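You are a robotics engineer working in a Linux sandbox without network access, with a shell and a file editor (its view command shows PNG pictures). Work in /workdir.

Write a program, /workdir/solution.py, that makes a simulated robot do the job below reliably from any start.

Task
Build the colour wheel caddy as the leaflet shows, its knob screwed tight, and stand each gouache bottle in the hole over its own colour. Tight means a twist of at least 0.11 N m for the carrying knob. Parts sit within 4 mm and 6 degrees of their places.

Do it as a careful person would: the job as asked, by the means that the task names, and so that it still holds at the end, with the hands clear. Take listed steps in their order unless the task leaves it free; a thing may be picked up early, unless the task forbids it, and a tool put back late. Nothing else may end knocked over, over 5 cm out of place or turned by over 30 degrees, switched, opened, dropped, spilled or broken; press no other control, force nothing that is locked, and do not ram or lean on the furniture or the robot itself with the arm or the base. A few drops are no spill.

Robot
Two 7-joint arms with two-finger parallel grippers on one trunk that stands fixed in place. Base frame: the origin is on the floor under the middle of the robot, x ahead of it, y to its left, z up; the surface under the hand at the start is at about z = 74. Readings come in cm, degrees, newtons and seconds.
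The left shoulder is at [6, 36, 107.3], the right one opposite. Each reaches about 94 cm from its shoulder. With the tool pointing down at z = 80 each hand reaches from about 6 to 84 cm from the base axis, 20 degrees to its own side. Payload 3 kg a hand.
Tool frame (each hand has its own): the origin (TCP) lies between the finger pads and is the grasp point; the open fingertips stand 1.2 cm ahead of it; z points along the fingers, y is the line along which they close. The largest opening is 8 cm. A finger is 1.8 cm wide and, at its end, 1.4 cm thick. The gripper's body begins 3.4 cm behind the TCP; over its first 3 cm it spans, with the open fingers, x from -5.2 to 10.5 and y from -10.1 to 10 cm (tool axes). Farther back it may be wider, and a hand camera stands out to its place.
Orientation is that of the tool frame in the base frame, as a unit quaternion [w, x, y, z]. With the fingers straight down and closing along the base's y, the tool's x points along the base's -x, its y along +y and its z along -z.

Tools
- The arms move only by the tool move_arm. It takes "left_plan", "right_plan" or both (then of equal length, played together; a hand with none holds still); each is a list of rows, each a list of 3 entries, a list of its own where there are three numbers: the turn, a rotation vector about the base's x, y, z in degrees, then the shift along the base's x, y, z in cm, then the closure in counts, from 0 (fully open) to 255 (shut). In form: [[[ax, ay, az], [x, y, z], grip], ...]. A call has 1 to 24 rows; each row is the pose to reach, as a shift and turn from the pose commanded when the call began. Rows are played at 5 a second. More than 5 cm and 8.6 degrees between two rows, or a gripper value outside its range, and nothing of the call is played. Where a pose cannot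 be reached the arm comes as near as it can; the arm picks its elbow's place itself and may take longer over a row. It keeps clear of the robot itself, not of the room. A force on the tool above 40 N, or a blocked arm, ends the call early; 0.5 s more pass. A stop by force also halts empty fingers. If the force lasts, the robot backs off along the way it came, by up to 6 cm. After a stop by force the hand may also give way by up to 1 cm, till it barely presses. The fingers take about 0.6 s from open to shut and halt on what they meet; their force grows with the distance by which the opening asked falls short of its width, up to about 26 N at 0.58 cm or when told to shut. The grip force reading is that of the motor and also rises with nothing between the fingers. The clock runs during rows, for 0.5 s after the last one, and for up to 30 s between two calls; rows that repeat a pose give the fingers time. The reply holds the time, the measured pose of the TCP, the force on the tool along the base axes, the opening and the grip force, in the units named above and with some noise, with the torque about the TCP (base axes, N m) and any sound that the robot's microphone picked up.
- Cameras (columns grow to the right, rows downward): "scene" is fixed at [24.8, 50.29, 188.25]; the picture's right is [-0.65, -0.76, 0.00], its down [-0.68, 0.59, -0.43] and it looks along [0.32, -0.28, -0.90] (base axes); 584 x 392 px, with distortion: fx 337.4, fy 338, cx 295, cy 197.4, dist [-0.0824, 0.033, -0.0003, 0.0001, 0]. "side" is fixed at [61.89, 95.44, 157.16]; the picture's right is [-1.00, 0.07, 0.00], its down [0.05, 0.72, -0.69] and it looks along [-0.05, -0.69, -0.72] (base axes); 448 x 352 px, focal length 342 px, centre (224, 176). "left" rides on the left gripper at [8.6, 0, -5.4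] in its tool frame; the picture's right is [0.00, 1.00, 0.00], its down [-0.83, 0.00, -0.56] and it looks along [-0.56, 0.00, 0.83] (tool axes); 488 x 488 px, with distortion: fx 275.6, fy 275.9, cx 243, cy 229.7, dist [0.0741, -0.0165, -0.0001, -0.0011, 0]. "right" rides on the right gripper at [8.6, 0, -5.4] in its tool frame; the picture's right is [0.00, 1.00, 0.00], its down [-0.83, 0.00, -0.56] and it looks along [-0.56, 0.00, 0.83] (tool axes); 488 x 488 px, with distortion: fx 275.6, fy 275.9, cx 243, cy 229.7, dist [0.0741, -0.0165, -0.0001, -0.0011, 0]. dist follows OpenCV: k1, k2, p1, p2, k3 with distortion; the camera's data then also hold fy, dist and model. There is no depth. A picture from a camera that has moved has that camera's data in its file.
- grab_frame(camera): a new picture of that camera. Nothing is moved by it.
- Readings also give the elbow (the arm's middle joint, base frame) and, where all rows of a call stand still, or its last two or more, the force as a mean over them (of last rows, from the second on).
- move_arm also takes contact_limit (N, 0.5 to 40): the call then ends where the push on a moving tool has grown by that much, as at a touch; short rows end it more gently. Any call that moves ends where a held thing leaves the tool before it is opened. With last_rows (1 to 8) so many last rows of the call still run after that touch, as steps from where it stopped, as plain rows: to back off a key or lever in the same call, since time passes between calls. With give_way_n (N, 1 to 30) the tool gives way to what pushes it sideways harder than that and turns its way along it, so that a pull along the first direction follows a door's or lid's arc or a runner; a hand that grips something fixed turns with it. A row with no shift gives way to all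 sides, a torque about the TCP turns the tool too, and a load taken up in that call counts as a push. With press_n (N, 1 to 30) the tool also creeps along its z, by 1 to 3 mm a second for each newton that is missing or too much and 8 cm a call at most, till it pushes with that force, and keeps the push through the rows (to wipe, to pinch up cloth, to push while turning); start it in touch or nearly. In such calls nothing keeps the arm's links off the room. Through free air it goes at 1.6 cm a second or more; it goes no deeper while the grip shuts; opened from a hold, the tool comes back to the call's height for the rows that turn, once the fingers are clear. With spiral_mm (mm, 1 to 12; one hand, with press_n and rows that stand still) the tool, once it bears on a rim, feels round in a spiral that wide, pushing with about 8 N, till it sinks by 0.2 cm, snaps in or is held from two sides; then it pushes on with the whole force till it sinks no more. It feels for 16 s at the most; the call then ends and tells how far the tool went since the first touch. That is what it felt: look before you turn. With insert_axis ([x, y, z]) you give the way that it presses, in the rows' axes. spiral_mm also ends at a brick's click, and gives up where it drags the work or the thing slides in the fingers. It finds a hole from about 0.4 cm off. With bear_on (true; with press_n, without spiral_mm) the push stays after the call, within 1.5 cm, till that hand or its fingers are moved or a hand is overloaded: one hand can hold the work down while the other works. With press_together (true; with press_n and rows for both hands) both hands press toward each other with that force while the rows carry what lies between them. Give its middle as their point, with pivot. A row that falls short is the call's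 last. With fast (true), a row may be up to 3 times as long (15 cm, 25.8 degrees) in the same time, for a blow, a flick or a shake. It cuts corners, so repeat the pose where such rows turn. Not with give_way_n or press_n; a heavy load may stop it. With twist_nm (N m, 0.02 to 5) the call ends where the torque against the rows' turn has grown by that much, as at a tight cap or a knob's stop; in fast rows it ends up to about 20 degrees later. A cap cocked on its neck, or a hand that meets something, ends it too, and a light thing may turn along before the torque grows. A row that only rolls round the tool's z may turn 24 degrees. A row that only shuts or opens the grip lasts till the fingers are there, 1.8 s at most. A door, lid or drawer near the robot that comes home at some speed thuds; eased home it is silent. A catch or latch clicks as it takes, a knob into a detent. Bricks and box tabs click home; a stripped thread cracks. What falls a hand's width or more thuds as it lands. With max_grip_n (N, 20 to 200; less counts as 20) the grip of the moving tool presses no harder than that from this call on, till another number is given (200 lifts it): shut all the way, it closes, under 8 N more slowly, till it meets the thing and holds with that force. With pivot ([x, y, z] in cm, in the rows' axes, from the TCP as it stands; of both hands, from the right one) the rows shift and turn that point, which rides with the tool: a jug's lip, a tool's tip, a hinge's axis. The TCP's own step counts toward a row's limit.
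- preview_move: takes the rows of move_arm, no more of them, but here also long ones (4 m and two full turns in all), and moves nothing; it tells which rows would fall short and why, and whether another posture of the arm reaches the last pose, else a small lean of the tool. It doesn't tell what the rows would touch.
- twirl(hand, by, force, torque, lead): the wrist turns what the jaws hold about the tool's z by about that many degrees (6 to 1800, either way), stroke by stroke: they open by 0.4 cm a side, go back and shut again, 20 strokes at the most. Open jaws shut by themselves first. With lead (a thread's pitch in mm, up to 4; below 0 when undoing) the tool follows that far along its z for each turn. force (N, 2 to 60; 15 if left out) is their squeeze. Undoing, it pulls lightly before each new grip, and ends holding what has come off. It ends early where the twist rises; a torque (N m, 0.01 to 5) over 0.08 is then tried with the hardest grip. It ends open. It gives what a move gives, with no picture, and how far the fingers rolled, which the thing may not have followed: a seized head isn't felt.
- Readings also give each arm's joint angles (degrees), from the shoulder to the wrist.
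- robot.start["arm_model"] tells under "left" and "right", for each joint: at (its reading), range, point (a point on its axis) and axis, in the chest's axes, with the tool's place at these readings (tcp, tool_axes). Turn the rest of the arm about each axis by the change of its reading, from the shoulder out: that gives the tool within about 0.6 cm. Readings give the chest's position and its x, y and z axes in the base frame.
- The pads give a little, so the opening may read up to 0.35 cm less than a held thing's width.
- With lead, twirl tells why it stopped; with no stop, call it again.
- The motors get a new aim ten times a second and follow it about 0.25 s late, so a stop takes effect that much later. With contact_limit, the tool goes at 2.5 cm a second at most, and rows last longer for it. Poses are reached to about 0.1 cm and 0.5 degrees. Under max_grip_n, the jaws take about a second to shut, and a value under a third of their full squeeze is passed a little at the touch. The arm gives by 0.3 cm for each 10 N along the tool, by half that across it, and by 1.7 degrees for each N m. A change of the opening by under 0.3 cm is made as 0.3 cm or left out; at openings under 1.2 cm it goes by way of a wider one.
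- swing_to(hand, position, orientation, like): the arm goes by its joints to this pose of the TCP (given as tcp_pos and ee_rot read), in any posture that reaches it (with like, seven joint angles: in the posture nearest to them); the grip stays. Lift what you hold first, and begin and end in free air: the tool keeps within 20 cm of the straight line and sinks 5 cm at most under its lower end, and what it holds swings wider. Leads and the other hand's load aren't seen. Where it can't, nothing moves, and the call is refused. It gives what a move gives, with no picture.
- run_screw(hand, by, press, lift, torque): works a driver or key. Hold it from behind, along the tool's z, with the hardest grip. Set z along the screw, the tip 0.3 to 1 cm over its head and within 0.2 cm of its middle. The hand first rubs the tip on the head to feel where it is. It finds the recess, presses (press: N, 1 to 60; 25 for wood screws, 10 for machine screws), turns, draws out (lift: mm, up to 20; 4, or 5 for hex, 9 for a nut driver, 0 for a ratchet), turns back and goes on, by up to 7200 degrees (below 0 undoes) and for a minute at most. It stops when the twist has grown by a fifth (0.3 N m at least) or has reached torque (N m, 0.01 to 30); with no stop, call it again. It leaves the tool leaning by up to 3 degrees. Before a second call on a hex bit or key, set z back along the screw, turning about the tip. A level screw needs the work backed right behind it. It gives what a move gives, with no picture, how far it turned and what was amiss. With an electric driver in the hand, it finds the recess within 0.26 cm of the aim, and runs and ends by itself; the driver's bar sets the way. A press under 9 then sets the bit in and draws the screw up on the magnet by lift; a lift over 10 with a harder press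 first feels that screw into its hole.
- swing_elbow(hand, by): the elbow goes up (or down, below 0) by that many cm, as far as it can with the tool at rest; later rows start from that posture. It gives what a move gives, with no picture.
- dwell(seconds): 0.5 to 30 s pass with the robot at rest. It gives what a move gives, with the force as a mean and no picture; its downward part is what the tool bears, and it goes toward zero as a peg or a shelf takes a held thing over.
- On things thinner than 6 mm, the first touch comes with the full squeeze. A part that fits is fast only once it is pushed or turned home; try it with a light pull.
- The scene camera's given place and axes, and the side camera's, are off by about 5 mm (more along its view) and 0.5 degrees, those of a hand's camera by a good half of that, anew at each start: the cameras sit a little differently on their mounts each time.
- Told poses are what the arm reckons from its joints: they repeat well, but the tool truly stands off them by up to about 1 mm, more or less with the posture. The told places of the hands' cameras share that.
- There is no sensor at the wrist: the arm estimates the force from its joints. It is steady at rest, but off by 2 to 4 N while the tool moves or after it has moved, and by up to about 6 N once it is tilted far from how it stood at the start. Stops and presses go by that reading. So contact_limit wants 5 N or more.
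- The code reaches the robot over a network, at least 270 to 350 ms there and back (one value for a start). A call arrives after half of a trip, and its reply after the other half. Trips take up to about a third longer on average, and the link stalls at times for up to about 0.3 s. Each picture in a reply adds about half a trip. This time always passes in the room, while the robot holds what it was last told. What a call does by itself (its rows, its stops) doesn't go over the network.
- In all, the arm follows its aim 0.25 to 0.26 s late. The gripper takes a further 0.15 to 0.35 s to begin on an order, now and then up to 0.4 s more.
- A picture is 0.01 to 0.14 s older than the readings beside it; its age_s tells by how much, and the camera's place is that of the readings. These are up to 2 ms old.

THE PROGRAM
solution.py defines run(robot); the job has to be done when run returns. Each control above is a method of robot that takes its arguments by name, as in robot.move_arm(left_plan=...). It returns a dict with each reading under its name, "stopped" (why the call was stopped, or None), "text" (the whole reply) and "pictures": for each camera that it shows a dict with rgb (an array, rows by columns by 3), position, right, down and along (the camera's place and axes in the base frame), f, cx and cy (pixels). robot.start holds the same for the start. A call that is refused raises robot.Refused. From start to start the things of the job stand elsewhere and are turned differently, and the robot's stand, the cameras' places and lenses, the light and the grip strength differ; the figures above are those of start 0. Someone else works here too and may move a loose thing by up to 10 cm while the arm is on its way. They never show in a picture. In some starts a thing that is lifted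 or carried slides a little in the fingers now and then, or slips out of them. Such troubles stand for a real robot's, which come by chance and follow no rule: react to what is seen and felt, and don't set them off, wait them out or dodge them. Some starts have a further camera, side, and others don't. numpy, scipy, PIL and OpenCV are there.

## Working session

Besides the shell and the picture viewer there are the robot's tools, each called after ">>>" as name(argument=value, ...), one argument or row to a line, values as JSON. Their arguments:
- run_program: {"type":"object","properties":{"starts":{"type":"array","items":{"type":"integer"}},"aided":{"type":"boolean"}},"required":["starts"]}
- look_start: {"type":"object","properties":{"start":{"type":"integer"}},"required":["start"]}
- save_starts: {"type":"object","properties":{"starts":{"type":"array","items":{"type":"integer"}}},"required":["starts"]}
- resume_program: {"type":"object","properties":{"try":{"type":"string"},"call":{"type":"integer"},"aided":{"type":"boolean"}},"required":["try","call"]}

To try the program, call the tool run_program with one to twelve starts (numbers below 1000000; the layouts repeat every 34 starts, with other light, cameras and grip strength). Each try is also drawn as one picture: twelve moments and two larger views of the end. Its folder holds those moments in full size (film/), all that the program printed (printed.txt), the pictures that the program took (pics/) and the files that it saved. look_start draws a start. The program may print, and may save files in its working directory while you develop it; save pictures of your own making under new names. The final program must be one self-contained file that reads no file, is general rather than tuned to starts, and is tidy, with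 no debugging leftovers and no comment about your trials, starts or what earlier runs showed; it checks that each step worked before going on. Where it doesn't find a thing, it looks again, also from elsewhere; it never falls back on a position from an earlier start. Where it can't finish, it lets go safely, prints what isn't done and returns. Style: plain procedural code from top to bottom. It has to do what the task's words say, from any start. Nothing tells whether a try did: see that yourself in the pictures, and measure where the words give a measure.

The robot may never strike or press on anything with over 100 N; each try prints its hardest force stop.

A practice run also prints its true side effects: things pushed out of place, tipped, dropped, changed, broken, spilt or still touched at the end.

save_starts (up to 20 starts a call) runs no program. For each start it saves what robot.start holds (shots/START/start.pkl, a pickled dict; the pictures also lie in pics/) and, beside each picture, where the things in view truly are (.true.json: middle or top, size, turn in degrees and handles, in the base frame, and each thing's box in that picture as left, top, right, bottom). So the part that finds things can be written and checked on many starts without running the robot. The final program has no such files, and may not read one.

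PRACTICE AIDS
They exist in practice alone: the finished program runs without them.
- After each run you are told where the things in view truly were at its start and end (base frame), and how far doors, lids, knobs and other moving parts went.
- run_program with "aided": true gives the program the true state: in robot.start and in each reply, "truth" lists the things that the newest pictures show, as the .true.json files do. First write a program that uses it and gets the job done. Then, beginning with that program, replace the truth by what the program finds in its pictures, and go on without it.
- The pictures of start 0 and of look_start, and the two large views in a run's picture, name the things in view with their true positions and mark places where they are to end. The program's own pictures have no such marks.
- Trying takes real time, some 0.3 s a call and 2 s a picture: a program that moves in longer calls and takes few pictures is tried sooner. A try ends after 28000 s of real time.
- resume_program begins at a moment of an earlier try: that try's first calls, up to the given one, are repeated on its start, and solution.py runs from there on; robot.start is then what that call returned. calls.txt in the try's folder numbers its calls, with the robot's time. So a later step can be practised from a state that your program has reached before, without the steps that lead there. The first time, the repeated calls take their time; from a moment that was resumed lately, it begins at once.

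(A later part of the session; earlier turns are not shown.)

View /workdir/runs/065_start400/film.png

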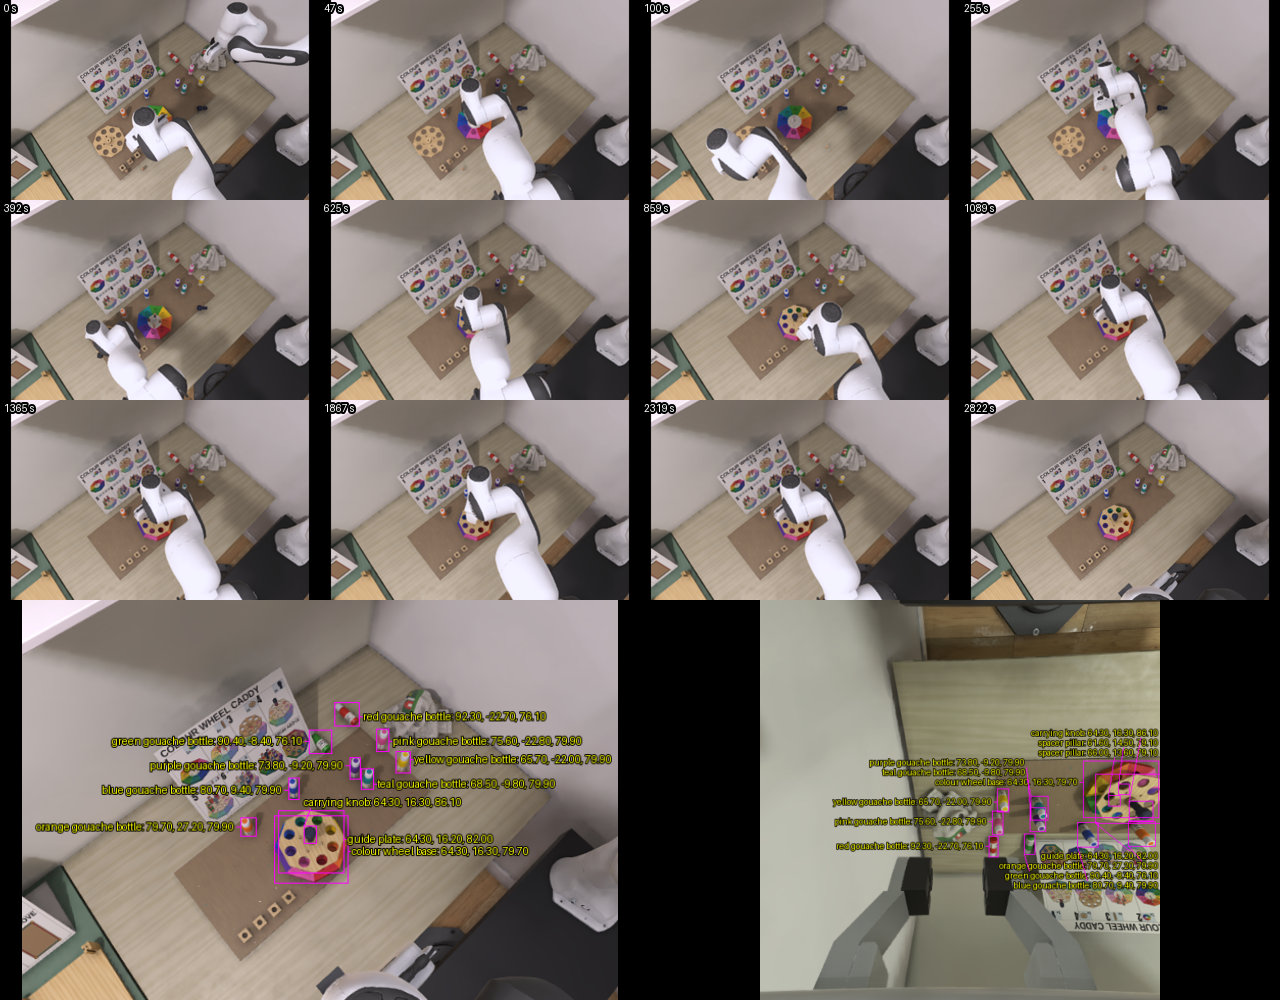

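```bash
cd /workdir && cat src/f_handle.py
```

```text
# ---------------------------------------------------------------- choosing a grip

def is_upright(thing):
    return tilt(thing) < 28


def grip_width(kind, height):
    radius = [r for a, b, r in STACK[kind] if a <= height][-1]
    return 2 * radius * state["scale"]


def grips(thing):
    """Ways to hold a thing, as (height on its axis, lean of the tool, how far the TCP stays back, slack)."""
    kind = thing["kind"]
    if kind == "plate":
        return [(1.25 + abs(lean) / 70, lean, 0, 1.6) for lean in (0, 8, -8, 15, -15)]
    if kind == "knob" and is_upright(thing):
        return [(KNOB_GRIP, 0, 0, slack) for slack in (1.8, 0.9)]
    if is_upright(thing):
        heights = {"pillar": (4.2, 4.5), "bottle": (9.0, 9.55)}[kind]
        leans = (0, 10, -10, 20, -20, 30, -30, 42, -42) + (52, -52, 62, -62) * (kind == "bottle")
        return [(h, lean, 0, slack) for h in heights for lean in leans for slack in (1.8, 0.9)]
    if kind == "pillar":
        return [(h, side * lean, polar(1, lean) @ [0.9, 1.08, 0] + 0.22 - 0.75 * state["scale"], slack)
                for h in (2.8, 4.1, 4.6) for side in (1, -1) for slack in (2.0, 0.9) for lean in (44, 48, 55, 65, 69, 75, 90)]
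    heights = (2.4, 5.1) if kind == "knob" else (1.3, 2.6) if thing.get("covered") else (1.3, 2.6, 5.9, 8.8)
    return [(h, side * lean, back, slack) for h in heights for side in (1, -1) for lean in (40, 52, 68, 75, 90, 105, 120, 132, 160)
            for back, slack in ((0.1, 2.0), (0.1, 0.9), (0.48, 2.0), (0.48, 0.9), (0.48, SNUG), (0.66, SNUG))]


def holds_on(thing):
    """Pairs of a grip and a spin about the thing's axis."""
    spins = np.arange(0, 360, 15) if abs(tilt(thing) - 90) > 20 else np.add.outer([0, 180], [0, 7, -7, 13, -13, 20, -20, 30, -30]).ravel()
    return [(grip, spin) for grip in grips(thing) for spin in spins]


def tool_poses(thing, holds):
    height, lean, back, _ = np.array([grip for grip, _ in holds], float).T
    spin, none = np.array([spin for _, spin in holds], float), np.zeros(len(holds))
    R = turn(np.c_[none, none, spin]) @ turn(np.c_[none, lean, none]) @ TOOL_DOWN
    P = state["scale"] * height[:, None] * UP - back[:, None] * unit(flat(R[:, :, 2]))
    return thing["c"] + P @ thing["R"].T, thing["R"] @ R


def hold_costs(hand, thing, holds, things, rise=0):
    P, R = tool_poses(thing, holds)
    widths = np.array([grip_width(thing["kind"], grip[0]) + grip[3] for grip, _ in holds])
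    cost = np.full(len(holds), np.inf)
    sensible = (R[:, 2, 2] < -0.2) & (np.abs(R[:, 2, 1]) < 0.55)
    for width in np.unique(widths[sensible]):
        k = sensible & (widths == width)
        cost[k] = pose_costs(hand, P[k], R[k], width, things, rise)
    for place, axes in thing.get("tried", ()):
        cost += 4 * np.exp(-(norm(P - middle(thing) - place) / 2) ** 2 - ((R - axes) ** 2).sum((1, 2)) / 0.2)
    blind = on_grid(state["cloth"], placed(P, R, np.outer([0.5, 0.8, 1.1], CAMERA_AT))).max(1) > state["desk"] + 1.5
    return cost + 6 * np.abs(R[:, 2, 1]) + (2 if is_upright(thing) else 6) * blind


def levelled(thing):
    """The same lying thing with its own y level."""
    axis = thing["R"][:, 2]
    if thing["kind"] == "plate" or abs(axis[2]) > 0.99:
        return thing
    return dict(thing, R=turn([0, 0, heading(axis)]) @ turn([0, tilt(thing), 0]))


def end_for_end(thing):
    return dict(thing, c=point_on(thing, [0, 0, length(thing["kind"])]), R=thing["R"] @ turn([0, 180, 0]))


def grip_cost(kind, grip, upright):
    height, lean, back, slack = grip
    off_middle = abs(height - 0.55 * length(kind)) * abs(np.sin(np.radians(lean)))
    slant = 0.02 * abs(lean) if upright else 0.01 * abs(abs(lean) - 90)
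    shallow = 0.5 * back + 3 * (back > 0.6 and kind != "pillar") + 0.5 * (height > length(kind) - 0.5)
    return 0.25 * off_middle + slant + shallow + 0.8 * (slack < 1) + 0.8 * (slack == SNUG)


def choose_grip(thing, goals, ignored, limit):
    """The best hand and hold that can both take a thing and bring it to one of the goals, or None."""
    rest = others(thing, *ignored)
    strays = solids_of([t for t in rest if "slot" not in t and t["kind"] != "base"])
    goals = [goal for goal in goals if solid_distance(rim_points(goal), strays).min() > 0]
    period = 90 if thing["kind"] == "plate" else 15
    holds, best = holds_on(thing), None
    senses = [thing, end_for_end(thing)] if thing["kind"] == "pillar" and not is_upright(thing) else [thing]
    for hand, sense in [(h, levelled(s)) for h in HANDS for s in senses]:
        if norm(flat(thing["c"] - shoulder(hand))) > 100:
            continue
        taking = hold_costs(hand, sense, holds, rest, 8) + [grip_cost(thing["kind"], grip, is_upright(thing)) for grip, _ in holds]
        options = {}
        for k in np.argsort(taking)[:np.isfinite(taking).sum()]:
            options.setdefault((holds[k][0][:3], holds[k][1] % period if period == 90 else 0), k)
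        for goal in goals if options else []:
            leaving = [((*grip, RELEASE_SLACK), spin + more) for grip, spin in options for more in range(0, 360, period)]
            placing = hold_costs(hand, goal, leaving, rest, 14 if "slot" in goal else 8).reshape(len(options), -1).min(1)
            total = taking[list(options.values())] + placing + 0.4 * (norm(pose(hand)[0] - park_place(hand)) < 2)
            if total.min() < (best["cost"] if best else limit):
                best = dict(cost=total.min(), hand=hand, hold=holds[list(options.values())[total.argmin()]], sense=sense, goal=goal)
    return best


def free_spots(thing):
    """Level places near the robot where a hand can set a thing down and take it again."""
    wider = 5.5 * (thing["kind"] == "plate")
    points = np.array([[x, y, 0.0] for x in np.arange(38, 57 + 3 * wider, 2) for y in np.arange(-30, 31 + 4 * wider, 2)])
    around = points[:, None] + np.r_[polar(6 + 0.8 * wider, np.arange(12) * 30.0), [[0, 0, 0]]]
    points[:, 2] = ground(points)
    level = (desk_floor(around) == points[:, 2:]).all(1) & (holder_distance(points) > 3 + 1.4 * wider)
    level &= on_grid(state["cloth"], around).max(1) < state["desk"] + 0.5
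    room = np.min([cylinder_distance(points + UP, *solid[:4]) for solid in solids_of(others(thing))], axis=0) - wider
    merit = np.where(level, np.minimum(room, 12.5) - 0.08 * norm(points[:, :2] - [46, 0]), -9)
    merit[norm(flat(points - middle(thing))) < 3] -= 3
    spots = []
    for k in np.argsort(-merit):
        if len(spots) < 3 and room[k] > 5.5 and merit[k] > 0 and all(norm(points[k] - s) > 9 for s in spots):
            spots.append(points[k])
    return spots


def stood_at(kind, spot):
    return make(kind, spot - state["scale"] * STACK[kind][0][0] * UP)


def laid_at(kind, spot, yaw, dip=0):
    """A thing that lies at a spot or, with its top end dipped, is about to."""
    thing = lying(kind, spot, yaw, 9 * (kind == "knob") - dip)
    return dict(thing, c=thing["c"] + (spot[2] - rim_points(thing)[:, 2].min()) * UP)


def plan_for(thing, ignored=(), slots=(), limit=np.inf):
    """The next move for a thing: into one of the slots if it can go there, else to stand or lie in the open."""
    kind, moves, upright = thing["kind"], thing.get("moves", 0), is_upright(thing)
    plans = [choose_grip(thing, [seat(slot) for slot in slots], ignored, limit)] if slots and (upright or kind == "plate") else []

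    def cheapest():
        return min((p for p in plans if p), key=lambda p: p["cost"], default=None)

    def consider(goals, detour):
        if not cheapest() or cheapest()["cost"] > detour + 1.5:
            plan = choose_grip(thing, goals, ignored, limit)
            plans.append(plan and dict(plan, cost=plan["cost"] + detour))

    spots = free_spots(thing) if moves < 6 else []
    consider([stood_at(kind, spot) for spot in spots], 4 + 4 * moves * upright)
    if kind != "plate" and not upright:
        consider([laid_at(kind, spot, yaw, 25 * (tilt(thing) > 135)) for spot in spots[:1] for yaw in (0, 180)], 8 + 4 * moves)
    return cheapest()


# ---------------------------------------------------------------- taking and carrying

def check_surroundings(thing, views):
    """Follow the loose things next to one that is about to be taken."""
    for other in list(state["loose"]):
        old = middle(other)
        if other is not thing and not other.get("faint") and norm(old - middle(thing)) < 20 and in_sight(other, views):
            if not follow(other, views) or norm(middle(other) - old) > 1:
                other["faint"], state["doubt"] = True, old
                raise RuntimeError(f"a {other['kind']} nearby may have moved")


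def take(thing, plan):
    hand, hold = plan["hand"], plan["hold"]
    thing.update(c=plan["sense"]["c"], R=plan["sense"]["R"])
    width = grip_width(thing["kind"], hold[0][0])
    by_cloth = on_grid(state["cloth"], point_on(thing, hold[0][0] * UP) + polar(4.5, np.arange(12) * 30.0)).max() > state["desk"] + 0.1
    wide = width + (SNUG if by_cloth and not is_upright(thing) else hold[0][3])
    points, room = hand_points(wide)

    def aim(above=0.0):
        P, R = (a[0] for a in tool_poses(thing, [hold]))
        tips, way = P + points[room < 0.2] @ R.T, UP - R[2, 1] * R[:, 1]
        return P + (above + max((support(tips) + 0.2 - tips[:, 2]).max(), 0)) * way / way[2], R

    def sight(slack):
        views.append(look(hand))
        gone = refine(thing, views[-1:], others(thing), slack)["score"] < 0.4 * thing["score"] * (len(views) > 1)
        there = not gone and follow(thing, views, slack) or len(views) > 1 and thing.get("covered")
        if not there or norm(aim()[0] - planned) > 1.2:
            raise RuntimeError(f"the {thing['kind']} is not where it was")

    (planned, R), views = aim(), []
    thing["tried"] = [*thing.get("tried", ()), (planned - middle(thing), R)]
    over = max(rim_points(thing)[:, 2].max() + 2.2 - planned[2], 2.5)
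    make_way_for(hand)
    widen(hand)
    travel(hand, aim(over)[0] + 6 * UP, R)
    sight(0.8)
    check_surroundings(thing, views)
    state["grip"][hand] = int(255 * (1 - wide / 8))
    free_move(hand, *aim(over), 1.6)
    sight(0.4)
    stopped = move(hand, *aim(), step=0.6, ease=2, contact_limit=9)
    if pose(hand)[0][2] - aim()[0][2] > 0.45:
        move(hand, *aim(over))
        raise RuntimeError(f"the fingers met something by the {thing['kind']} ({stopped})")
    views.append(look(hand))
    again = refine(thing, views, others(thing), 0.25)
    note("at grip", middle(again) - middle(thing), "%.2f" % again["score"], truth_error(again), "tcp err", pose(hand)[0] - aim()[0])  #D
    thing.update(laid_flat(again if again["score"] > 0.35 else thing))
    shut(hand)
    if not -0.45 < opening(hand) - width < 0.35:
        set_opening(hand, max(wide, opening(hand) + RELEASE_SLACK))
        move(hand, *aim(over))
        raise RuntimeError(f"the grip on the {thing['kind']} missed")
    held = in_tool(thing, views[-1]["P"], views[-1]["R"])
    square = turn_onto(held["R"][:, 2], held["R"][:, 2] * [1, 0, 1])
    gripped = point_on(held, hold[0][0] * UP)
    state["held"] = dict(held, c=gripped * [1, 0, 1] + square @ (held["c"] - gripped), R=square @ held["R"], width=opening(hand),
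                         hand=hand, tried=[], asides=0, home=make(thing["kind"], thing["c"], thing["R"]))
    forget(thing)
    view = look(hand)
    state["as seen"] = fit_in_hand(fit_in_hand(state["held"], view), view), view


def lift(hand):
    """Raise what was taken; a bottle is drawn lengthwise out of the caddy or from under the cloth."""
    P, R = pose(hand)
    thing = in_room(state["held"], P, R)
    under = on_grid(state["cloth"], point_on(thing, np.arange(3, 11)[:, None] * UP)).max() > state["desk"] + 1.5
    if thing["kind"] == "bottle" and not is_upright(thing) and under:
        points = np.r_[hand_points(opening(hand))[0], rim_points(state["held"])]
        ways = [P + 1.2 * UP + np.linspace(0, 1, 9)[:, None] * (rise * UP - far * unit(flat(thing["R"][:, 2])))
                for far, rise in ((8, 1), (8, 4), (6, 1), (6, 4), (4, 1), (4, 4), (2, 3))]
        for way in ways:
            if solid_distance(placed(way, np.tile(R, (9, 1, 1)), points), solids_of([t for t in all_things() if tilt(t) < 60])).min() > 0.6:
                free_move(hand, way[0], R, 0.6)
                free_move(hand, way[-1], R, 1)
                break
    out = thing["R"][:, 2] if thing["kind"] == "bottle" and is_upright(thing) and on_base(thing) else UP
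    free_move(hand, pose(hand)[0] + 2 * out, R, 1)
    free_move(hand, pose(hand)[0] + 4 * out, R, 2)


def fit_in_hand(seed, view, slack=1.0, reaches=(8, 5, 3, 2, 2)):
    return fit(seed, [dict(view, P=np.zeros(3), R=np.eye(3))], slack * np.array([0.25, 0.15, 0.25]), slack * np.array([1, 3, 1]), reaches)


def sameness(thing, view, old_view):
    """How alike two pictures are within the outline of a thing in the hand, up to 1."""
    mask = np.zeros(view["image"].shape[:2], np.uint8)
    for a, b, r in STACK[thing["kind"]][thing["kind"] == "plate":]:
        rims = point_on(thing, np.concatenate([circle([0, 0, z], r, 16)[0] for z in (a, b)]))
        cv2.fillConvexPoly(mask, cv2.convexHull(project(view, view["P"] + rims @ view["R"].T).astype(np.int32)), 1)
    mask = cv2.erode(mask * (open_part(view) > 0), np.ones((9, 9))) > 0
    shades = [np.log(10 + v["image"]) for v in (view, old_view)]
    new, old = ((cv2.GaussianBlur(s, (0, 0), 1.2) - cv2.GaussianBlur(s, (0, 0), 2.4))[mask].ravel() for s in shades)
    return new @ old / (norm(new) * norm(old) + 1e-9)


def skin(thing, view):
    """The colours of points all over a thing in the hand, and which of them show."""
    stack, thing = STACK[thing["kind"]][thing["kind"] == "plate":], in_room(thing, view["P"], view["R"])
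    rings = [(z, r) for a, b, r in stack for z in np.arange(a + 0.1, b, 0.2)]
    rings += [(z, share * r) for a, b, r in stack for z in (a, b) for share in (0.3, 0.5, 0.7, 0.85)]
    local = np.concatenate([circle([0, 0, z], r, 24)[0] for z, r in rings])
    points, eye = point_on(thing, local), (camera(view)[0] - thing["c"]) @ thing["R"] / state["scale"]
    return np.log(10 + sample(view["image"], project(view, points))), faces(thing["kind"], local, eye) & sees(view, points)


def skin_match(old, new):
    """At about how many points two skins show the same colour."""
    change = (new[0] - old[0])[new[1] & old[1]]
    return np.exp(-4 * norm(change - np.median(change, axis=0)) ** 2).sum() if len(change) else 0.0


def check_hold(hand):
    """Take a picture, and follow the held thing if it has slid in the fingers since the last one."""
    held, (before, old_view), view = state["held"], state["as seen"], look(hand)

    def change(found):
        return norm(rim_points(found) - rim_points(before)).max()

    def gain(found):
        return fit_in_hand(found, view, 0.01, [2])["score"] - fit_in_hand(found, old_view, 0.01, [2])["score"]

    def match(found):
        return skin_match(skin(before, old_view), skin(found, view))

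    def better(found, slides, sides, swings, pivot=(0, 1, 0)):
< truncated lines 283-341 >
...ose(hand)[0] + (rise - 2.5) * UP)


def press_down(hand, P, R):
    """Lower the tool toward a pose and a little past it, until what it holds bears on something."""
    for _ in range(5):
        before = pose(hand)[0][2]
        target = flat(P) + max(P[2] - 0.7, before - 2.6) * UP
        move(hand, target, R, 0.11, contact_limit=6)
        if before - pose(hand)[0][2] < 0.08:
            break
    return pose(hand)[0][2] - P[2]


def set_down(hand, goal):
    """Stand or lay the held thing on the desk."""
    P, R = choose_release(hand, goal)
    travel(hand, P + 5 * UP, R)
    for height in (3, 0.7):
        check_hold(hand)
        P, R = tool_for(hand, goal, R)
        move(hand, P + height * UP, R, 0.4, contact_limit=7)
    press_down(hand, P, R)
    note("touch down", pose(hand)[0] - P)  #D
    held = state["held"]
    thing = dict(held, c=goal["c"], R=goal["R"], moves=held.get("moves", 0) + 1, covered=False, faint=False, cramped=False, inspected=False)
    state["loose"].append(thing)
    let_go(hand, 7)
    follow(thing, [look(hand)], 0.8)


def rolling_poses(thing, way, yaw, width):
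    """Tool poses that set the fingers onto or behind a lying thing, and how far under its top they reach."""
    centre = point_on(thing, {"pillar": 2.8, "bottle": 3.4, "knob": 3.6}[thing["kind"]] * UP)
    behind, pitch, spin = (a.ravel() for a in np.meshgrid(np.arange(0, 3.3, 0.4), np.arange(-50, 51, 10), [yaw, yaw + 180]))
    R = np.array([tool_axes(heading(way) + s, p) for p, s in zip(pitch, spin)])
    P = centre - behind[:, None] * way + 6 * UP
    points, room = hand_points(width)
    for _ in range(70):
        tips = placed(P - 0.1 * UP, R, points[room < 0.2])
        P[:, 2] -= 0.1 * (np.minimum(solid_distance(tips, solids_of([thing])), tips[..., 2] - support(tips) - 0.3).min(1) > 0.1)
    return P, R, rim_points(thing)[:, 2].max() - tips[..., 2].min(1)


def rolling_plan(thing, ignored=()):
    """A way to roll a lying thing toward free room or toward the robot, or None."""
    if thing["kind"] == "plate" or not 60 < tilt(thing) < 120 or thing.get("rolls", 0) > 7:
        return None
    thing.update(levelled(thing))
    rest, best = others(thing, *ignored), dict(cost=np.inf)
    axis = point_on(thing, np.linspace(0, length(thing["kind"]), 5)[:, None] * UP)
    for way, (yaw, width, dislike) in product((thing["R"][:, 1], -thing["R"][:, 1]), ((0, 1.8, 0), (90, 0, 6))):
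        path = axis + np.arange(9)[:, None, None] * way
        gaps = np.minimum(solid_distance(path, solids_of(rest)), 0.6 * leaflet_distance(path)).min(1)
        steps = ground(path[:, :, None] + np.outer([-3.4, 3.4], way)).max((1, 2)) > ground(path).max(1)
        reach = np.min([norm(flat(path[:, 2] - shoulder(h))) for h in HANDS], axis=0)
        cloth = np.maximum(on_grid(state["cloth"], path[:, :, None] + np.outer([-4.2, 4.2], way)) - state["desk"], 0).max(2).min(1)
        merit = 2 * np.minimum(gaps, 4.5) - np.maximum(reach - 80, 0) - 3 * steps - 0.5 * cloth ** 2 - 0.1 * np.arange(9)
        merit[np.minimum.accumulate(gaps) < min(gaps[0], 2) - 0.1] = -np.inf
        P, R, bite = rolling_poses(thing, way, yaw, width)
        for hand, far in product(HANDS, {merit.argmax(), merit[:4].argmax(), merit[:2].argmax()} - {0}):
            shifts = np.where(bite > 0.8, far + 0.3, min(2 * far, 4))[:, None] * way
            cost = sum(pose_costs(hand, P + share * shifts, R, width, rest, 5) for share in (0, 0.5, 1)) / 3
            cost += np.where(bite < -0.35, np.inf, dislike - 4 * np.minimum(bite, 1.6) - merit[far])
            k = cost.argmin()
            if cost[k] < best["cost"]:
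                best = dict(cost=cost[k], hand=hand, P=P[k], R=R[k], shift=shifts[k], bite=bite[k], width=width)
    return best if np.isfinite(best["cost"]) else None


def roll_aside(thing, plan):
    note("PLAN roll aside", thing["kind"], thing.get("paint"), middle(thing), {k: v for k, v in plan.items() if k != "R"}, plan["R"][:, 2])  #D
    hand, P, R, on_top = plan["hand"], plan["P"], plan["R"], plan["bite"] < 0.8
    make_way_for(hand)
    travel(hand, P + 4 * UP, R)
    set_opening(hand, plan["width"])
    move(hand, P + UP, R, 0.5, contact_limit=6)
    move(hand, P - 0.6 * on_top * UP, R, 0.1, contact_limit=6)
    if on_top:
        move(hand, pose(hand)[0] - 0.25 * UP, R, 0.1)
    climb = max(ground(middle(thing) + plan["shift"]) - ground(middle(thing)), 0)
    for target in pose(hand)[0] + np.outer([0.5, 1], plan["shift"]) + 0.6 * climb * UP:
        if move(hand, target, R, 0.15, contact_limit=27 if climb else 18):
            break
    free_move(hand, pose(hand)[0] + 5 * UP, R, 1)
    thing.update(c=thing["c"] + flat(pose(hand)[0] - P) / (1 + on_top), inspected=False, rolls=thing.get("rolls", 0) + 1)


def put_aside(hand):
    """Get the held thing safely onto the desk, in a plainer way each time that fails."""
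    held = state["held"]
    held["asides"] += 1
    spots = free_spots(in_room(held, *pose(hand)))
    on_desk = abs(held["home"]["c"][2] - state["desk"]) < 1.5
    goals = [held["home"]] * bool(tilt(held["home"]) < 5 and on_desk) + [stood_at(held["kind"], spot) for spot in spots]
    goals += [laid_at(held["kind"], spot, yaw) for spot in spots for yaw in (0, 180) if held["kind"] != "plate"]
    for goal in goals[held["asides"] - 1:] * (held["asides"] < 3):
        if np.isfinite(release_costs(hand, goal)[0].min()):
            return set_down(hand, goal)
    P, R = pose(hand)
    for spot in spots[:held["asides"] < 4]:
        thing = in_room(held, P, R)
        travel(hand, P + spot - flat(middle(thing)) + (9 - rim_points(thing)[:, 2].min()) * UP, R)
    lower_and_let_go(hand)


def lower_and_let_go(hand):
    move(hand, flat(pose(hand)[0]) + state["desk"] * UP, step=0.4, contact_limit=6)
    let_go(hand, 7)


# ---------------------------------------------------------------- fitting the parts

def aim_for(hand, slot, R):
    """The tool pose that seats the held part, measured anew in one picture."""
    view = check_hold(hand)
    if not measure_caddy([view], [in_room(state["held"], view["P"], view["R"])]):
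        raise RuntimeError("the caddy is not where it was")
    goal = seat(slot)
    if slot in HUE:
        hole = point_on(state["plate"], polar(BOTTLE_RING, 45 * list(HUE).index(slot)))
        goal["c"] = goal["c"] + 0.5 * flat(hole - goal["c"])
    return tool_for(hand, goal, R)


def feel_in(hand, P, R, depth, doubt):
    """Lower the held part to a tool pose; where it meets a rim and has not slid, try the likeliest place that is still untried.

    It is in if it stops less than depth short, or a little more while it stands clearly higher at another place.
    """
    places = 0.1 * patch(-3, 3.1, -3, 3.1)
    odds = 1 / (1 + (norm(places) / doubt) ** 2) ** 2
    targets, shorts, held = [P], [], state["held"]
    while True:
        shorts.append(press_down(hand, targets[-1], R))
        note("feel", targets[-1] - P, "at", pose(hand)[0] - P, "tool", flat(pose(hand)[0] - P) @ unit(np.c_[np.cross(R[:, 1], UP), R[:, 1]].T).T, state["reading"][hand + "_wrist_force"])  #D
        home = np.clip(max(shorts) - 0.22, depth, 1.22 * depth)
        if shorts[-1] < home or len(shorts) == 9:
            return shorts[-1] < home or max(shorts) < 1.22 * depth
        check_hold(hand)
        if norm(state["held"]["c"] - held["c"]) > 0.25:
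            part = in_room(state["held"], *pose(hand))
            return part["c"][2] - in_room(held, P, R)["c"][2] < depth and tilt(part) < 2
        odds *= ramp(norm(places - flat(pose(hand)[0] - P)), 0.2 * doubt, 0.9 * doubt) + 0.05
        odds *= 0.4 + 0.6 * ramp(norm(places - flat(targets[-1] - P)), 0, 0.08)
        targets.append(targets[np.argmin(shorts)] if min(shorts) < home else P + places[odds.argmax()])
        for height in (0.6, 0.3):
            move(hand, targets[-1] + (shorts[-1] + height) * UP, R, 0.3)


def roll(hand, angle, step, **options):
    """Turn the tool clockwise on the spot; tells how far it went."""
    count, before = int(np.ceil(abs(angle) / step)), heading(pose(hand)[1][:, 0])
    rows = [[[0, 0, -angle * k / count], [0, 0, 0], state["grip"][hand]] for k in range(1, count + 1)]
    stopped = rows and command("move_arm", **{hand + "_plan": rows}, **options)["stopped"]
    return (before - heading(pose(hand)[1][:, 0]) + 20) % 360 - 20 if stopped else angle


def wrist_room(hand, way):
    """How far the wrist can still turn clockwise (1) or back (-1), in whole facets of the knob."""
    model = state["arms"][hand]
    way *= np.sign(np.dot(model["axis"][6], model["tool_axes"][2]))
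    room = way * (model["range"][6][int(way > 0)] - state["reading"][hand + "_joint angles"][6])
    return np.clip(45 * ((room - 10) // 45), 0, 270)


def screw_stroke(hand):
    """Turn the gripped knob on, pressing so that the base cannot turn along; true once it is tight, as two slow turns confirm."""
    stroke = wrist_room(hand, 1)
    turned = roll(hand, stroke, 11.25, press_n=10, twist_nm=KNOB_TWIST)
    tight = bool(turned < stroke - 18) and all(roll(hand, more, 2, press_n=14, twist_nm=KNOB_TWIST) < 0.8 * more for more in (20, 10))
    note("stroke", stroke, turned, tight, brief("knob", "base"))  #D
    state["screwing"] = hand, heading(pose(hand)[1][:, 1]) - heading(state["base"]["R"][:, 1])
    return tight


def grip_knob(wind_back):
    """Take the knob on the caddy by the same facets as before; tells with which hand."""
    hand, width = state["screwing"][0], grip_width("knob", KNOB_GRIP)

    def grip_pose():
        yaw = heading(state["base"]["R"][:, 0]) + state["screwing"][1]
        now = heading(pose(hand)[1][:, 1]) - 90
        return point_on(seat("knob"), (KNOB_GRIP + 0.2) * UP), tool_axes(now + wrap(yaw - now, 45))

    make_way_for(hand)
    if norm(flat(pose(hand)[0] - grip_pose()[0])) > 1:
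        travel(hand, grip_pose()[0] + 6 * UP, tool_axes(heading(state["base"]["c"] - shoulder(hand))))
    set_opening(hand, width + 1.3)
    roll(hand, -wrist_room(hand, -1) * wind_back, 22.5)
    if not measure_caddy([look(hand)]):
        raise RuntimeError("the caddy is not where it was")
    P, R = grip_pose()
    for rise in (0.3, 0):
        free_move(hand, P + rise * UP, R, 1)
    shut(hand)
    if opening(hand) < width - 0.8:
        state["built"].remove("knob")
        let_go(hand, 6)
        raise RuntimeError("the knob is not on the caddy")
    return hand


def tighten():
    """Screw the knob down stroke by stroke."""
    for _ in range(12):
        hand = grip_knob(True)
        state["tight"] = screw_stroke(hand)
        if state["tight"]:
            break
    let_go(hand, 6)
    if not state["tight"]:
        raise RuntimeError("the knob is not tight yet")
    check_caddy()


def grip_rod(shift):
    """Take the base by the top of its rod, in a way that also serves after a shift; tells with which hand."""
    R = np.array([tool_axes(yaw, pitch) for yaw in range(0, 360, 15) for pitch in (0, 15, -15)])
    P = np.tile(point_on(state["base"], ROD_GRIP * UP), (len(R), 1))
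    costs = {h: pose_costs(h, P, R, 2.4, all_things(), 7) + pose_costs(h, P + shift, R, 2.4, state["loose"], 7) for h in HANDS}
    hand = min(HANDS, key=lambda h: costs[h].min())
    if not np.isfinite(costs[hand].min()):
        raise RuntimeError("there is no way to take the base")
    R = R[costs[hand].argmin()]
    make_way_for(hand)
    travel(hand, P[0] + 6 * UP, R)
    set_opening(hand, 2.4)
    if not measure_caddy([look(hand)]):
        raise RuntimeError("the caddy is not where it was")
    for rise in (1.5, 0):
        move(hand, point_on(state["base"], (ROD_GRIP + rise) * UP), R, 0.6, contact_limit=9)
    shut(hand)
    if opening(hand) < 0.25:
        let_go(hand, 6)
        raise RuntimeError("the grip on the base's rod missed")
    return hand


def easier_place():
    """The nearest free place on the board where a hand gets at all of the caddy's holes and at what lies cramped beside it."""
    here, radius = state["base"]["c"], 11.4 * state["scale"]
    places = here + 5 * patch(-2, 2.1, -2, 2.1)
    ways = here + np.linspace(0.2, 1, 5)[:, None, None] * (places - here) - UP
    solids = solids_of([t for t in state["loose"] if not t.get("cramped")])
    free = solid_distance(ways[:, :, None] + polar(radius, np.arange(36) * 10.0), solids).min((0, 2)) > 1.2
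    free &= (np.ptp(ground(places[:, None] + polar(radius, np.arange(8) * 45.0)), axis=1) == 0) & (holder_distance(places) > radius + 0.5)
    too_far = np.min([norm(flat(places - shoulder(h))) for h in HANDS], axis=0) - EASY_REACH
    faults = [too_far + 1, 16 - leaflet_distance(places)] + [t["cramped"] - norm(flat(places - middle(t))) for t in state["loose"] if t.get("cramped")]
    cost = norm(places - here) + 3 * np.maximum(np.max(faults, axis=0), 0)
    return places[np.where(free | (norm(places - here) < 0.1), cost, np.inf).argmin()]


def carry_caddy(place):
    """Raise the caddy just off the board by its knob or rod, and set it down at a place nearby."""
    state["carries"] += 1
    hand = grip_knob(False) if state["tight"] else grip_rod(flat(place - state["base"]["c"]))
    state.setdefault("caddy home", state["base"]["c"])
    (P, R), shift = pose(hand), flat(place - state["base"]["c"])
    for target, step in ((P + 0.7 * UP, 0.25), (P + shift + 0.7 * UP, 0.6)):
        if move(hand, target, R, step):
            break
    move(hand, flat(pose(hand)[0]) + P[2] * UP, R, 0.15, contact_limit=20)
    state["base"] = dict(state["base"], c=state["base"]["c"] + flat(pose(hand)[0] - P))
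    note("carried", shift, pose(hand)[0] - P)  #D
    let_go(hand, 6)
    check_caddy()


def put_in(hand, slot):
    """Bring the held part over its place in the caddy, lower it home and let go while it bears there."""
    rim, depth = {"pillar": (PEG, 0.35), "plate": (length("base") - PILLAR_BODY, 0.35), "knob": (1.2, 0.93 * state["scale"]),
                  "bottle": (POCKET_DEPTH + PILLAR_BODY + PLATE_THICK, 0.35)}[kind_of(slot)]
    rim *= state["scale"]
    P, R = choose_release(hand, seat(slot))
    travel(hand, P + (rim + 4) * UP, R)
    for doubt in (0.1, 0.15):
        P, R = aim_for(hand, slot, R)
        for height in (2.2, 1.2):
            move(hand, P + (rim + height) * UP, R, 0.3 * height, contact_limit=8)
        P, R = aim_for(hand, slot, R)
        for height in (0.75, 0.4):
            move(hand, P + (rim + height) * UP, R, 0.25, contact_limit=8)
        if feel_in(hand, P, R, depth, doubt):
            break
        move(hand, flat(pose(hand)[0]) + (P[2] + rim + 3) * UP, R, 0.5)
    else:
        raise RuntimeError(f"the {kind_of(slot)} does not go in")
    if slot == "knob":
        screw_stroke(hand)
    state["built"].append(slot)
    let_go(hand, 6)
    views = [look(hand)]
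    free_move(hand, pose(hand)[0] + 6 * UP)
    views.append(look(hand))
    if not (measure_caddy(views) and check_seat(slot, views)):
        raise RuntimeError(f"the {kind_of(slot)} does not sit in its place")
```

```bash
cd /workdir && cat src/e_stock.py
```

```text
# ---------------------------------------------------------------- what is where

def kind_of(slot):
    return "bottle" if slot in HUE else slot.split()[0]


def seat(slot):
    """The place of a part in the caddy."""
    if slot in HUE:
        local = polar(BOTTLE_RING, 45 * list(HUE).index(slot)) - POCKET_DEPTH * UP
    elif slot in PILLARS:
        local = polar(PIN_RING, 45 + 90 * PILLARS.index(slot)) - PEG * UP
    else:
        local = (PILLAR_BODY + PLATE_THICK + BOSS * (slot == "knob")) * UP
    return make(kind_of(slot), point_on(state["base"], local), state["base"]["R"], slot=slot, score=0.8)


def caddy():
    return [state["base"]] + [seat(slot) for slot in state["built"]] if state["base"] else []


def others(*things):
    return [t for t in all_things() if not any(t is u or t.get("slot", 0) == u.get("slot", 1) for u in things)]


def loose(kind):
    return [t for t in state["loose"] if t["kind"] == kind]


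def lacking(kind):
    return sum(kind_of(slot) == kind for slot in SLOTS if slot not in state["built"]) - len(loose(kind))


def on_base(thing):
    return norm(flat(middle(thing) - state["base"]["c"])) < BASE_APOTHEM + 7 * (thing["kind"] == "plate")


def stray_plates():
    """The loose plate, if it lies on the base or the pillars."""
    return [plate for plate in loose("plate") if on_base(plate)]


def forget(thing):
    state["loose"] = [t for t in state["loose"] if t is not thing]


def is_there(thing, views, rest):
    """Whether the views bear out a fitted thing."""
    if thing["kind"] == "bottle" and tilt(thing) > 30:
        paint = max(mean_likeness(side_colours(thing, views, rest, *band), thing["paint"]) for band in ((0.3, 0.9), (4.6, 6.8)))
        return thing["score"] > 0.33 and paint > (0.12 if thing["score"] > 0.52 else 0.4)
    if thing["kind"] == "pillar":
        floats = tilt(thing) < 3 and thing["c"][2] > support(middle(thing)) + 0.9
        return thing["score"] > 0.36 and not floats and solid_distance(middle(thing)[None], solids_of(rest))[0] > 0.3 * (thing["score"] < 0.6)
    return thing["score"] > 0.42


def in_sight(thing, views):
    ends = point_on(thing, [[0, 0, 0.3], [0, 0, length(thing["kind"]) / 2], [0, 0, length(thing["kind"])]])
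    solids = solids_of(others(thing))
    return [v for v in views if sees(v, ends, solids).sum() > 1 and norm(camera(v)[0] - ends[1]) < 48]


def support(points):
    """The height of the ground, or of the top of what is built, under some points."""
    top = (seat("plate") if "plate" in state["built"] else state["base"])["c"]
    return np.where((norm(flat(points - top)) < BASE_APOTHEM) & (points[..., 2] > top[2] - 1), top[2], ground(points))


def laid_flat(thing):
    """A pillar or bottle that seems to lie on a level top, put exactly there."""
    centre, radius = middle(thing), girth(thing["kind"])
    if thing["kind"] == "knob" or abs(tilt(thing) - 90) > 3 or abs(centre[2] - support(centre) - radius) > 0.25:
        return thing
    R = turn_onto(thing["R"][:, 2], flat(thing["R"][:, 2]))
    return dict(thing, c=flat(centre) + (support(centre) + radius) * UP + R @ (thing["c"] - centre), R=R @ thing["R"])


def follow(thing, views, slack=0.6):
    """Bring a loose thing's pose up to date; false if it is no longer there."""
    rest = others(thing)
    again = refine(thing, views, rest, slack)
    again = polish(again, views, rest) if len(views) > 2 or thing["kind"] == "bottle" and tilt(thing) < 8 else again
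    if not is_there(again, views, rest) and tilt(thing) > 30:
        across = unit(np.cross(thing["R"][:, 2], UP))
        seeds = [dict(thing, c=thing["c"] + k * across) for k in (-2.4, -1.2, 1.2, 2.4)]
        again = max((refine(seed, views, rest, 0.9) for seed in seeds), key=lambda t: t["score"])
    note("follow", thing["kind"], thing.get("paint"), middle(again), "moved", middle(again) - middle(thing), "tilt %.1f score %.2f" % (tilt(again), again["score"]), truth_error(again))  #D
    if is_there(again, views, rest):
        thing.update(laid_flat(again))
    return is_there(again, views, rest)


def name_bottles():
    """Give each loose bottle one of the paints that are still to be placed; green and teal tell how far all hues are off."""
    bottles, paints = loose("bottle"), [p for p in HUE if p not in state["built"]]
    for bottle in bottles:
        state["tints"].update({p: wrap(bottle["hue"] - HUE[p]) for p in ("green", "teal") if abs(wrap(bottle["hue"] - HUE[p])) < 15})
    tint = 0.4 * sum(state["tints"].values())
    misfit = np.array([[wrap(b["hue"] - tint - HUE[p]) ** 2 for p in paints] for b in bottles]).reshape(len(bottles), len(paints))
    named = {i: paints[k] for i, k in zip(*linear_sum_assignment(np.minimum(misfit, 30 ** 2))) if misfit[i, k] < 20 ** 2}
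    for i, bottle in enumerate(bottles):
        bottle["paint"] = named.get(i)
        if i not in named:
            forget(bottle)


def add_bottles(bottles, views):
    for bottle in bottles:
        state["loose"].append(dict(bottle, hue=bottle_hue(bottle, views, all_things())))
    name_bottles()


def unseen_paints():
    return set(HUE) - {bottle["paint"] for bottle in loose("bottle")} - set(state["built"])


def raised_floors():
    """The top of what is built and that of the loose plate, as floors that a dropped part may lie on."""
    floor = support(GRID + 200 * UP)
    plates = [t["c"] for t in loose("plate") if tilt(t) < 3]
    return [np.where(floor > ground(GRID), floor, np.inf)] + [np.where(norm(flat(GRID - c)) < PLATE_APOTHEM, c[2], np.inf) for c in plates]


def pillar_odds(pillar):
    """The score of a fitted pillar, less for each time that one at its place came to nothing."""
    return pillar["score"] - 0.07 * sum(norm(middle(pillar) - place) < 1.2 for place in state["no pillar"])


def find_lacking(views, floors):
    if lacking("plate") and views:
        state["loose"] += find_plate(views, all_things())
    for floor in floors:
        if lacking("bottle"):
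            add_bottles(find_standing_bottles(views, all_things(), floor), views)
        for paint in sorted(HUE, key=lambda p: p not in unseen_paints()):
            if any(abs(wrap(HUE[p] - HUE[paint])) < 40 for p in unseen_paints()):
                add_bottles(find_lying_bottle(views, all_things(), floor, paint), views)
        if lacking("knob"):
            state["loose"] += find_knob(views, all_things(), floor)
    if lacking("pillar"):
        found = sorted((p for floor in floors for p in find_pillars(views, all_things(), floor)), key=pillar_odds, reverse=True)
        note("pillar scores", [(middle(p)[:2].round(), round(tilt(p)), round(p["score"], 2)) for p in found[:7]])  #D
        found = [p for p in found if pillar_odds(p) > max(0.48 - 0.04 * state["surveys"], 0.36) and is_there(p, views, all_things())]
        state["loose"] += found[:lacking("pillar")]


def take_stock(views, dropped=False):
    """Check the known loose things against the views, and search the views for those that lack."""
    for thing in list(state["loose"]):
        if len(in_sight(thing, views)) > 1 and not follow(thing, views):
            forget(thing)
    if dropped and views:
        find_in_seats(views)
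    if views:
        find_lacking(views, [desk_floor()] + raised_floors() * dropped)
    for thing in state["loose"]:  #D
        note("stock", thing["kind"], thing.get("paint"), "%.0f" % (thing.get("hue") or 0), middle(thing), "tilt %.0f score %.2f" % (tilt(thing), thing["score"]), truth_error(thing))  #D


def sweep(hand, places, yaw, pitch):
    """Pictures from those of some places over the desk that the hand can get to."""
    R = tool_axes(yaw, pitch)
    P = np.array([[x, y, state["desk"] + 29] for x, y in places], float)
    views, fine = [], np.isfinite(pose_costs(hand, P, np.tile(R, (len(P), 1, 1)), 8, all_things()))
    make_way_for(hand)
    widen(hand)
    for place in P[fine]:
        travel(hand, place, R)
        views.append(look(hand))
    return views


def survey(turned=0):
    """Pictures of the whole desk, taken along the board; each round looks from other places."""
    board, views = state["board"], []
    shift = (0, 7, -6)[turned % 3]
    for hand in HANDS:
        columns = [c for c in np.arange(-52, 53, 17) + shift if (point_on(board, [0, c, 0])[1] > 2) == (hand == "left")]
        rows = [(v + shift / 2, u) for k, u in enumerate(columns) for v in (-27, -9, 8)[::1 - 2 * (k % 2)]]
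        places = [(board["c"] + board["R"] @ [v, u, 0])[:2] for v, u in rows]
        if places:
            views += sweep(hand, places, (0, -25, 25)[turned % 3] * SIDE[hand], 5)
    return views


def set_up():
    """Find the base and the furniture, calibrate both hand cameras and take stock of the parts."""
    state.update(base=None, leaflet=None, loose=[], tints={}, desk=DESK_HEIGHT, scale=0.97, eye={h: np.zeros(6) for h in HANDS},
                 calibrated={h: False for h in HANDS}, white={h: np.array([215.0, 195, 170]) for h in HANDS})
    views = sweep("left", [(46, 42), (66, 42), (66, 18), (48, 10)], 0, 10)
    views += sweep("right", [(48, -10), (66, -6), (66, -30), (46, -30)], 0, 10)
    base = find_base(views)
    if not base:
        views += sweep("right", [(58, -18), (56, 4)], 25, 0) + sweep("left", [(56, 30), (58, 6)], -25, 0)
        base = find_base(views)
    if not base:
        raise RuntimeError("the base was not found")
    for hand in HANDS:
        state["base"] = base
        own = [v for v in views if v["hand"] == hand] + look_at(base["c"], 5, [hand], 26)
        base = calibrate(hand, own, base, hand == HANDS[0])
    state["base"], state["desk"] = base, base["c"][2] - BASE_THICK * state["scale"] - BOARD_THICK
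    find_furniture(views)
    views += survey()
    find_furniture(views)
    take_stock(views)
    find_cloth(views, all_things())
    dump("survey", views)  #D
    while state["surveys"] < 2 and any(lacking(kind_of(slot)) for slot in SLOTS):
        state["surveys"] += 1
        views += survey(state["surveys"])
        take_stock(views)


def search():
    """Look all over the desk, from new places each time, for a thing that has gone missing."""
    state["surveys"] += 1
    take_stock(survey(state["surveys"]), dropped=True)


def measure_caddy(views, carried=()):
    """Bring the poses of the base and of the plate on it up to date; false if they are not where they were."""
    base, reaches = state["base"], (12, 8, 5, 3, 2, 2)
    if "plate" in state["built"]:
        plate = seat("plate")
        found = fit(plate, views, [0.5, 0.5, 0.15], [0, 0, 4], reaches, solids_of(others(plate) + list(carried)))
        note("plate", found["c"] - plate["c"], "%.2f" % wrap(heading(found["R"][:, 0]) - heading(plate["R"][:, 0])), "score %.2f" % found["score"], found["seen"])  #D
        if found["score"] < 0.55:
            return False
        seed = dict(base, c=base["c"] + found["c"] - plate["c"], R=found["R"])
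        base = fit(seed, views, [0.1, 0.1, 0.03], [0, 0, 1], (4, 3, 2), solids_of(all_things()[1:] + list(carried)))
        base, state["plate"] = base if base["score"] > 0.6 else dict(seed, score=1), found
    else:
        base = fit(base, views, [0.5, 0.5, 0.15], [0, 0, 4], reaches, solids_of(all_things()[1:] + list(carried)))
    note("base", base["c"] - state["base"]["c"], "%.2f" % wrap(heading(base["R"][:, 0]) - heading(state["base"]["R"][:, 0])), "score %.2f" % base["score"], base["seen"], truth_error(base))  #D
    if base["score"] > 0.45:
        state["base"] = base
    return base["score"] > 0.45


def fit_at_seat(slot, views):
    """The best fit of a part that is home in its seat, stands proud of it or leans in the hole."""
    part = seat(slot)
    twist, solids = [3, 3, 3 * (slot == "plate")], solids_of(others(part))
    home = fit(part, views, [0.2, 0.2, 0.1], twist, (5, 3, 2, 2), solids)
    seeds = [dict(part, c=part["c"] + rise * UP) for rise in (0, 0.8, 1.6)]
    if home["score"] < 0.6 and slot != "plate":
        leans, rises, pivot = ((6, 12), (0.8, 2, 3.2, 4.4), 5.0) if slot in HUE else ((8, 15, 22), (0,), 0)
        seeds += [dict(part, c=part["c"] + pivot * UP + (rise - pivot) * R[:, 2], R=R)
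                  for lean, rise in product(leans, rises) for R in turn(polar(lean, np.arange(0, 360, 480 / lean)))]
    found = best_fit(seeds, views, [0.2, 0.2, 0.4], twist, (7, 5, 3, 2, 2), solids)
    found = home if home["score"] > 0.9 * found["score"] else found
    note("seated?", slot, middle(found) - middle(part), "tilt %.1f score %.2f" % (tilt(found), found["score"]), found["seen"], truth_error(found))  #D
    return make(part["kind"], found["c"], found["R"], score=found["score"], seen=found["seen"])


def sits(thing, slot):
    off = middle(thing) - middle(seat(slot))
    return norm(flat(off)) < 0.36 and abs(off[2]) < (1.2 if slot == "knob" else 0.36) and tilt(thing) < 5


def check_seat(slot, views):
    """Whether the views show a part at its place; if not, it counts as loose again."""
    found = fit_at_seat(slot, views)
    if found["seen"] < 30 or found["score"] > 0.4 and sits(found, slot):
        return True
    note("NOT SEATED", slot)  #D
    dump("unseated", views)  #D
    state["built"].remove(slot)
    if found["score"] > 0.5:
        state["loose"].append(dict(found, hue=HUE.get(slot)))
        name_bottles()
    return False


def find_in_seats(views):
    """Look for a lost part in the caddy's open seats; one that is home counts as built unless it fell there."""
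    slots = next((step for step in STEPS[:3] if not set(step) <= set(state["built"])), HUE)
    for slot in [s for s in slots if s not in state["built"]]:
        found = lacking(kind_of(slot)) and fit_at_seat(slot, views)
        if not found or found["score"] < 0.55 or found["seen"] < 60:
            continue
        if slot in HUE:
            found["hue"] = bottle_hue(found, views, all_things())
        state["loose"].append(found)
        name_bottles()
        if found["kind"] not in ("knob", state["fallen"]) and found.get("paint", slot) == slot and sits(found, slot):
            forget(found)
            state["built"].append(slot)


def check_caddy():
    """Look the caddy over: find it again if it was moved, and check the parts that show."""
    views = look_at(state["base"]["c"] + 3 * UP, 3, height=29)
    if not measure_caddy(views):
        views += look_at(state["base"]["c"], 4, height=36)
        state["base"] = find_base(views) or state["base"]
        if not measure_caddy(views) and "plate" in state["built"]:
            check_seat("plate", views)
        if not measure_caddy(views):
            raise RuntimeError("the caddy was not found again")
    fixed = PILLARS * bool("plate" in state["built"] or stray_plates()) + ("plate", "knob") * state["tight"]
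    for slot in [s for s in state["built"] if s not in fixed]:
        check_seat(slot, views)
    return views
```

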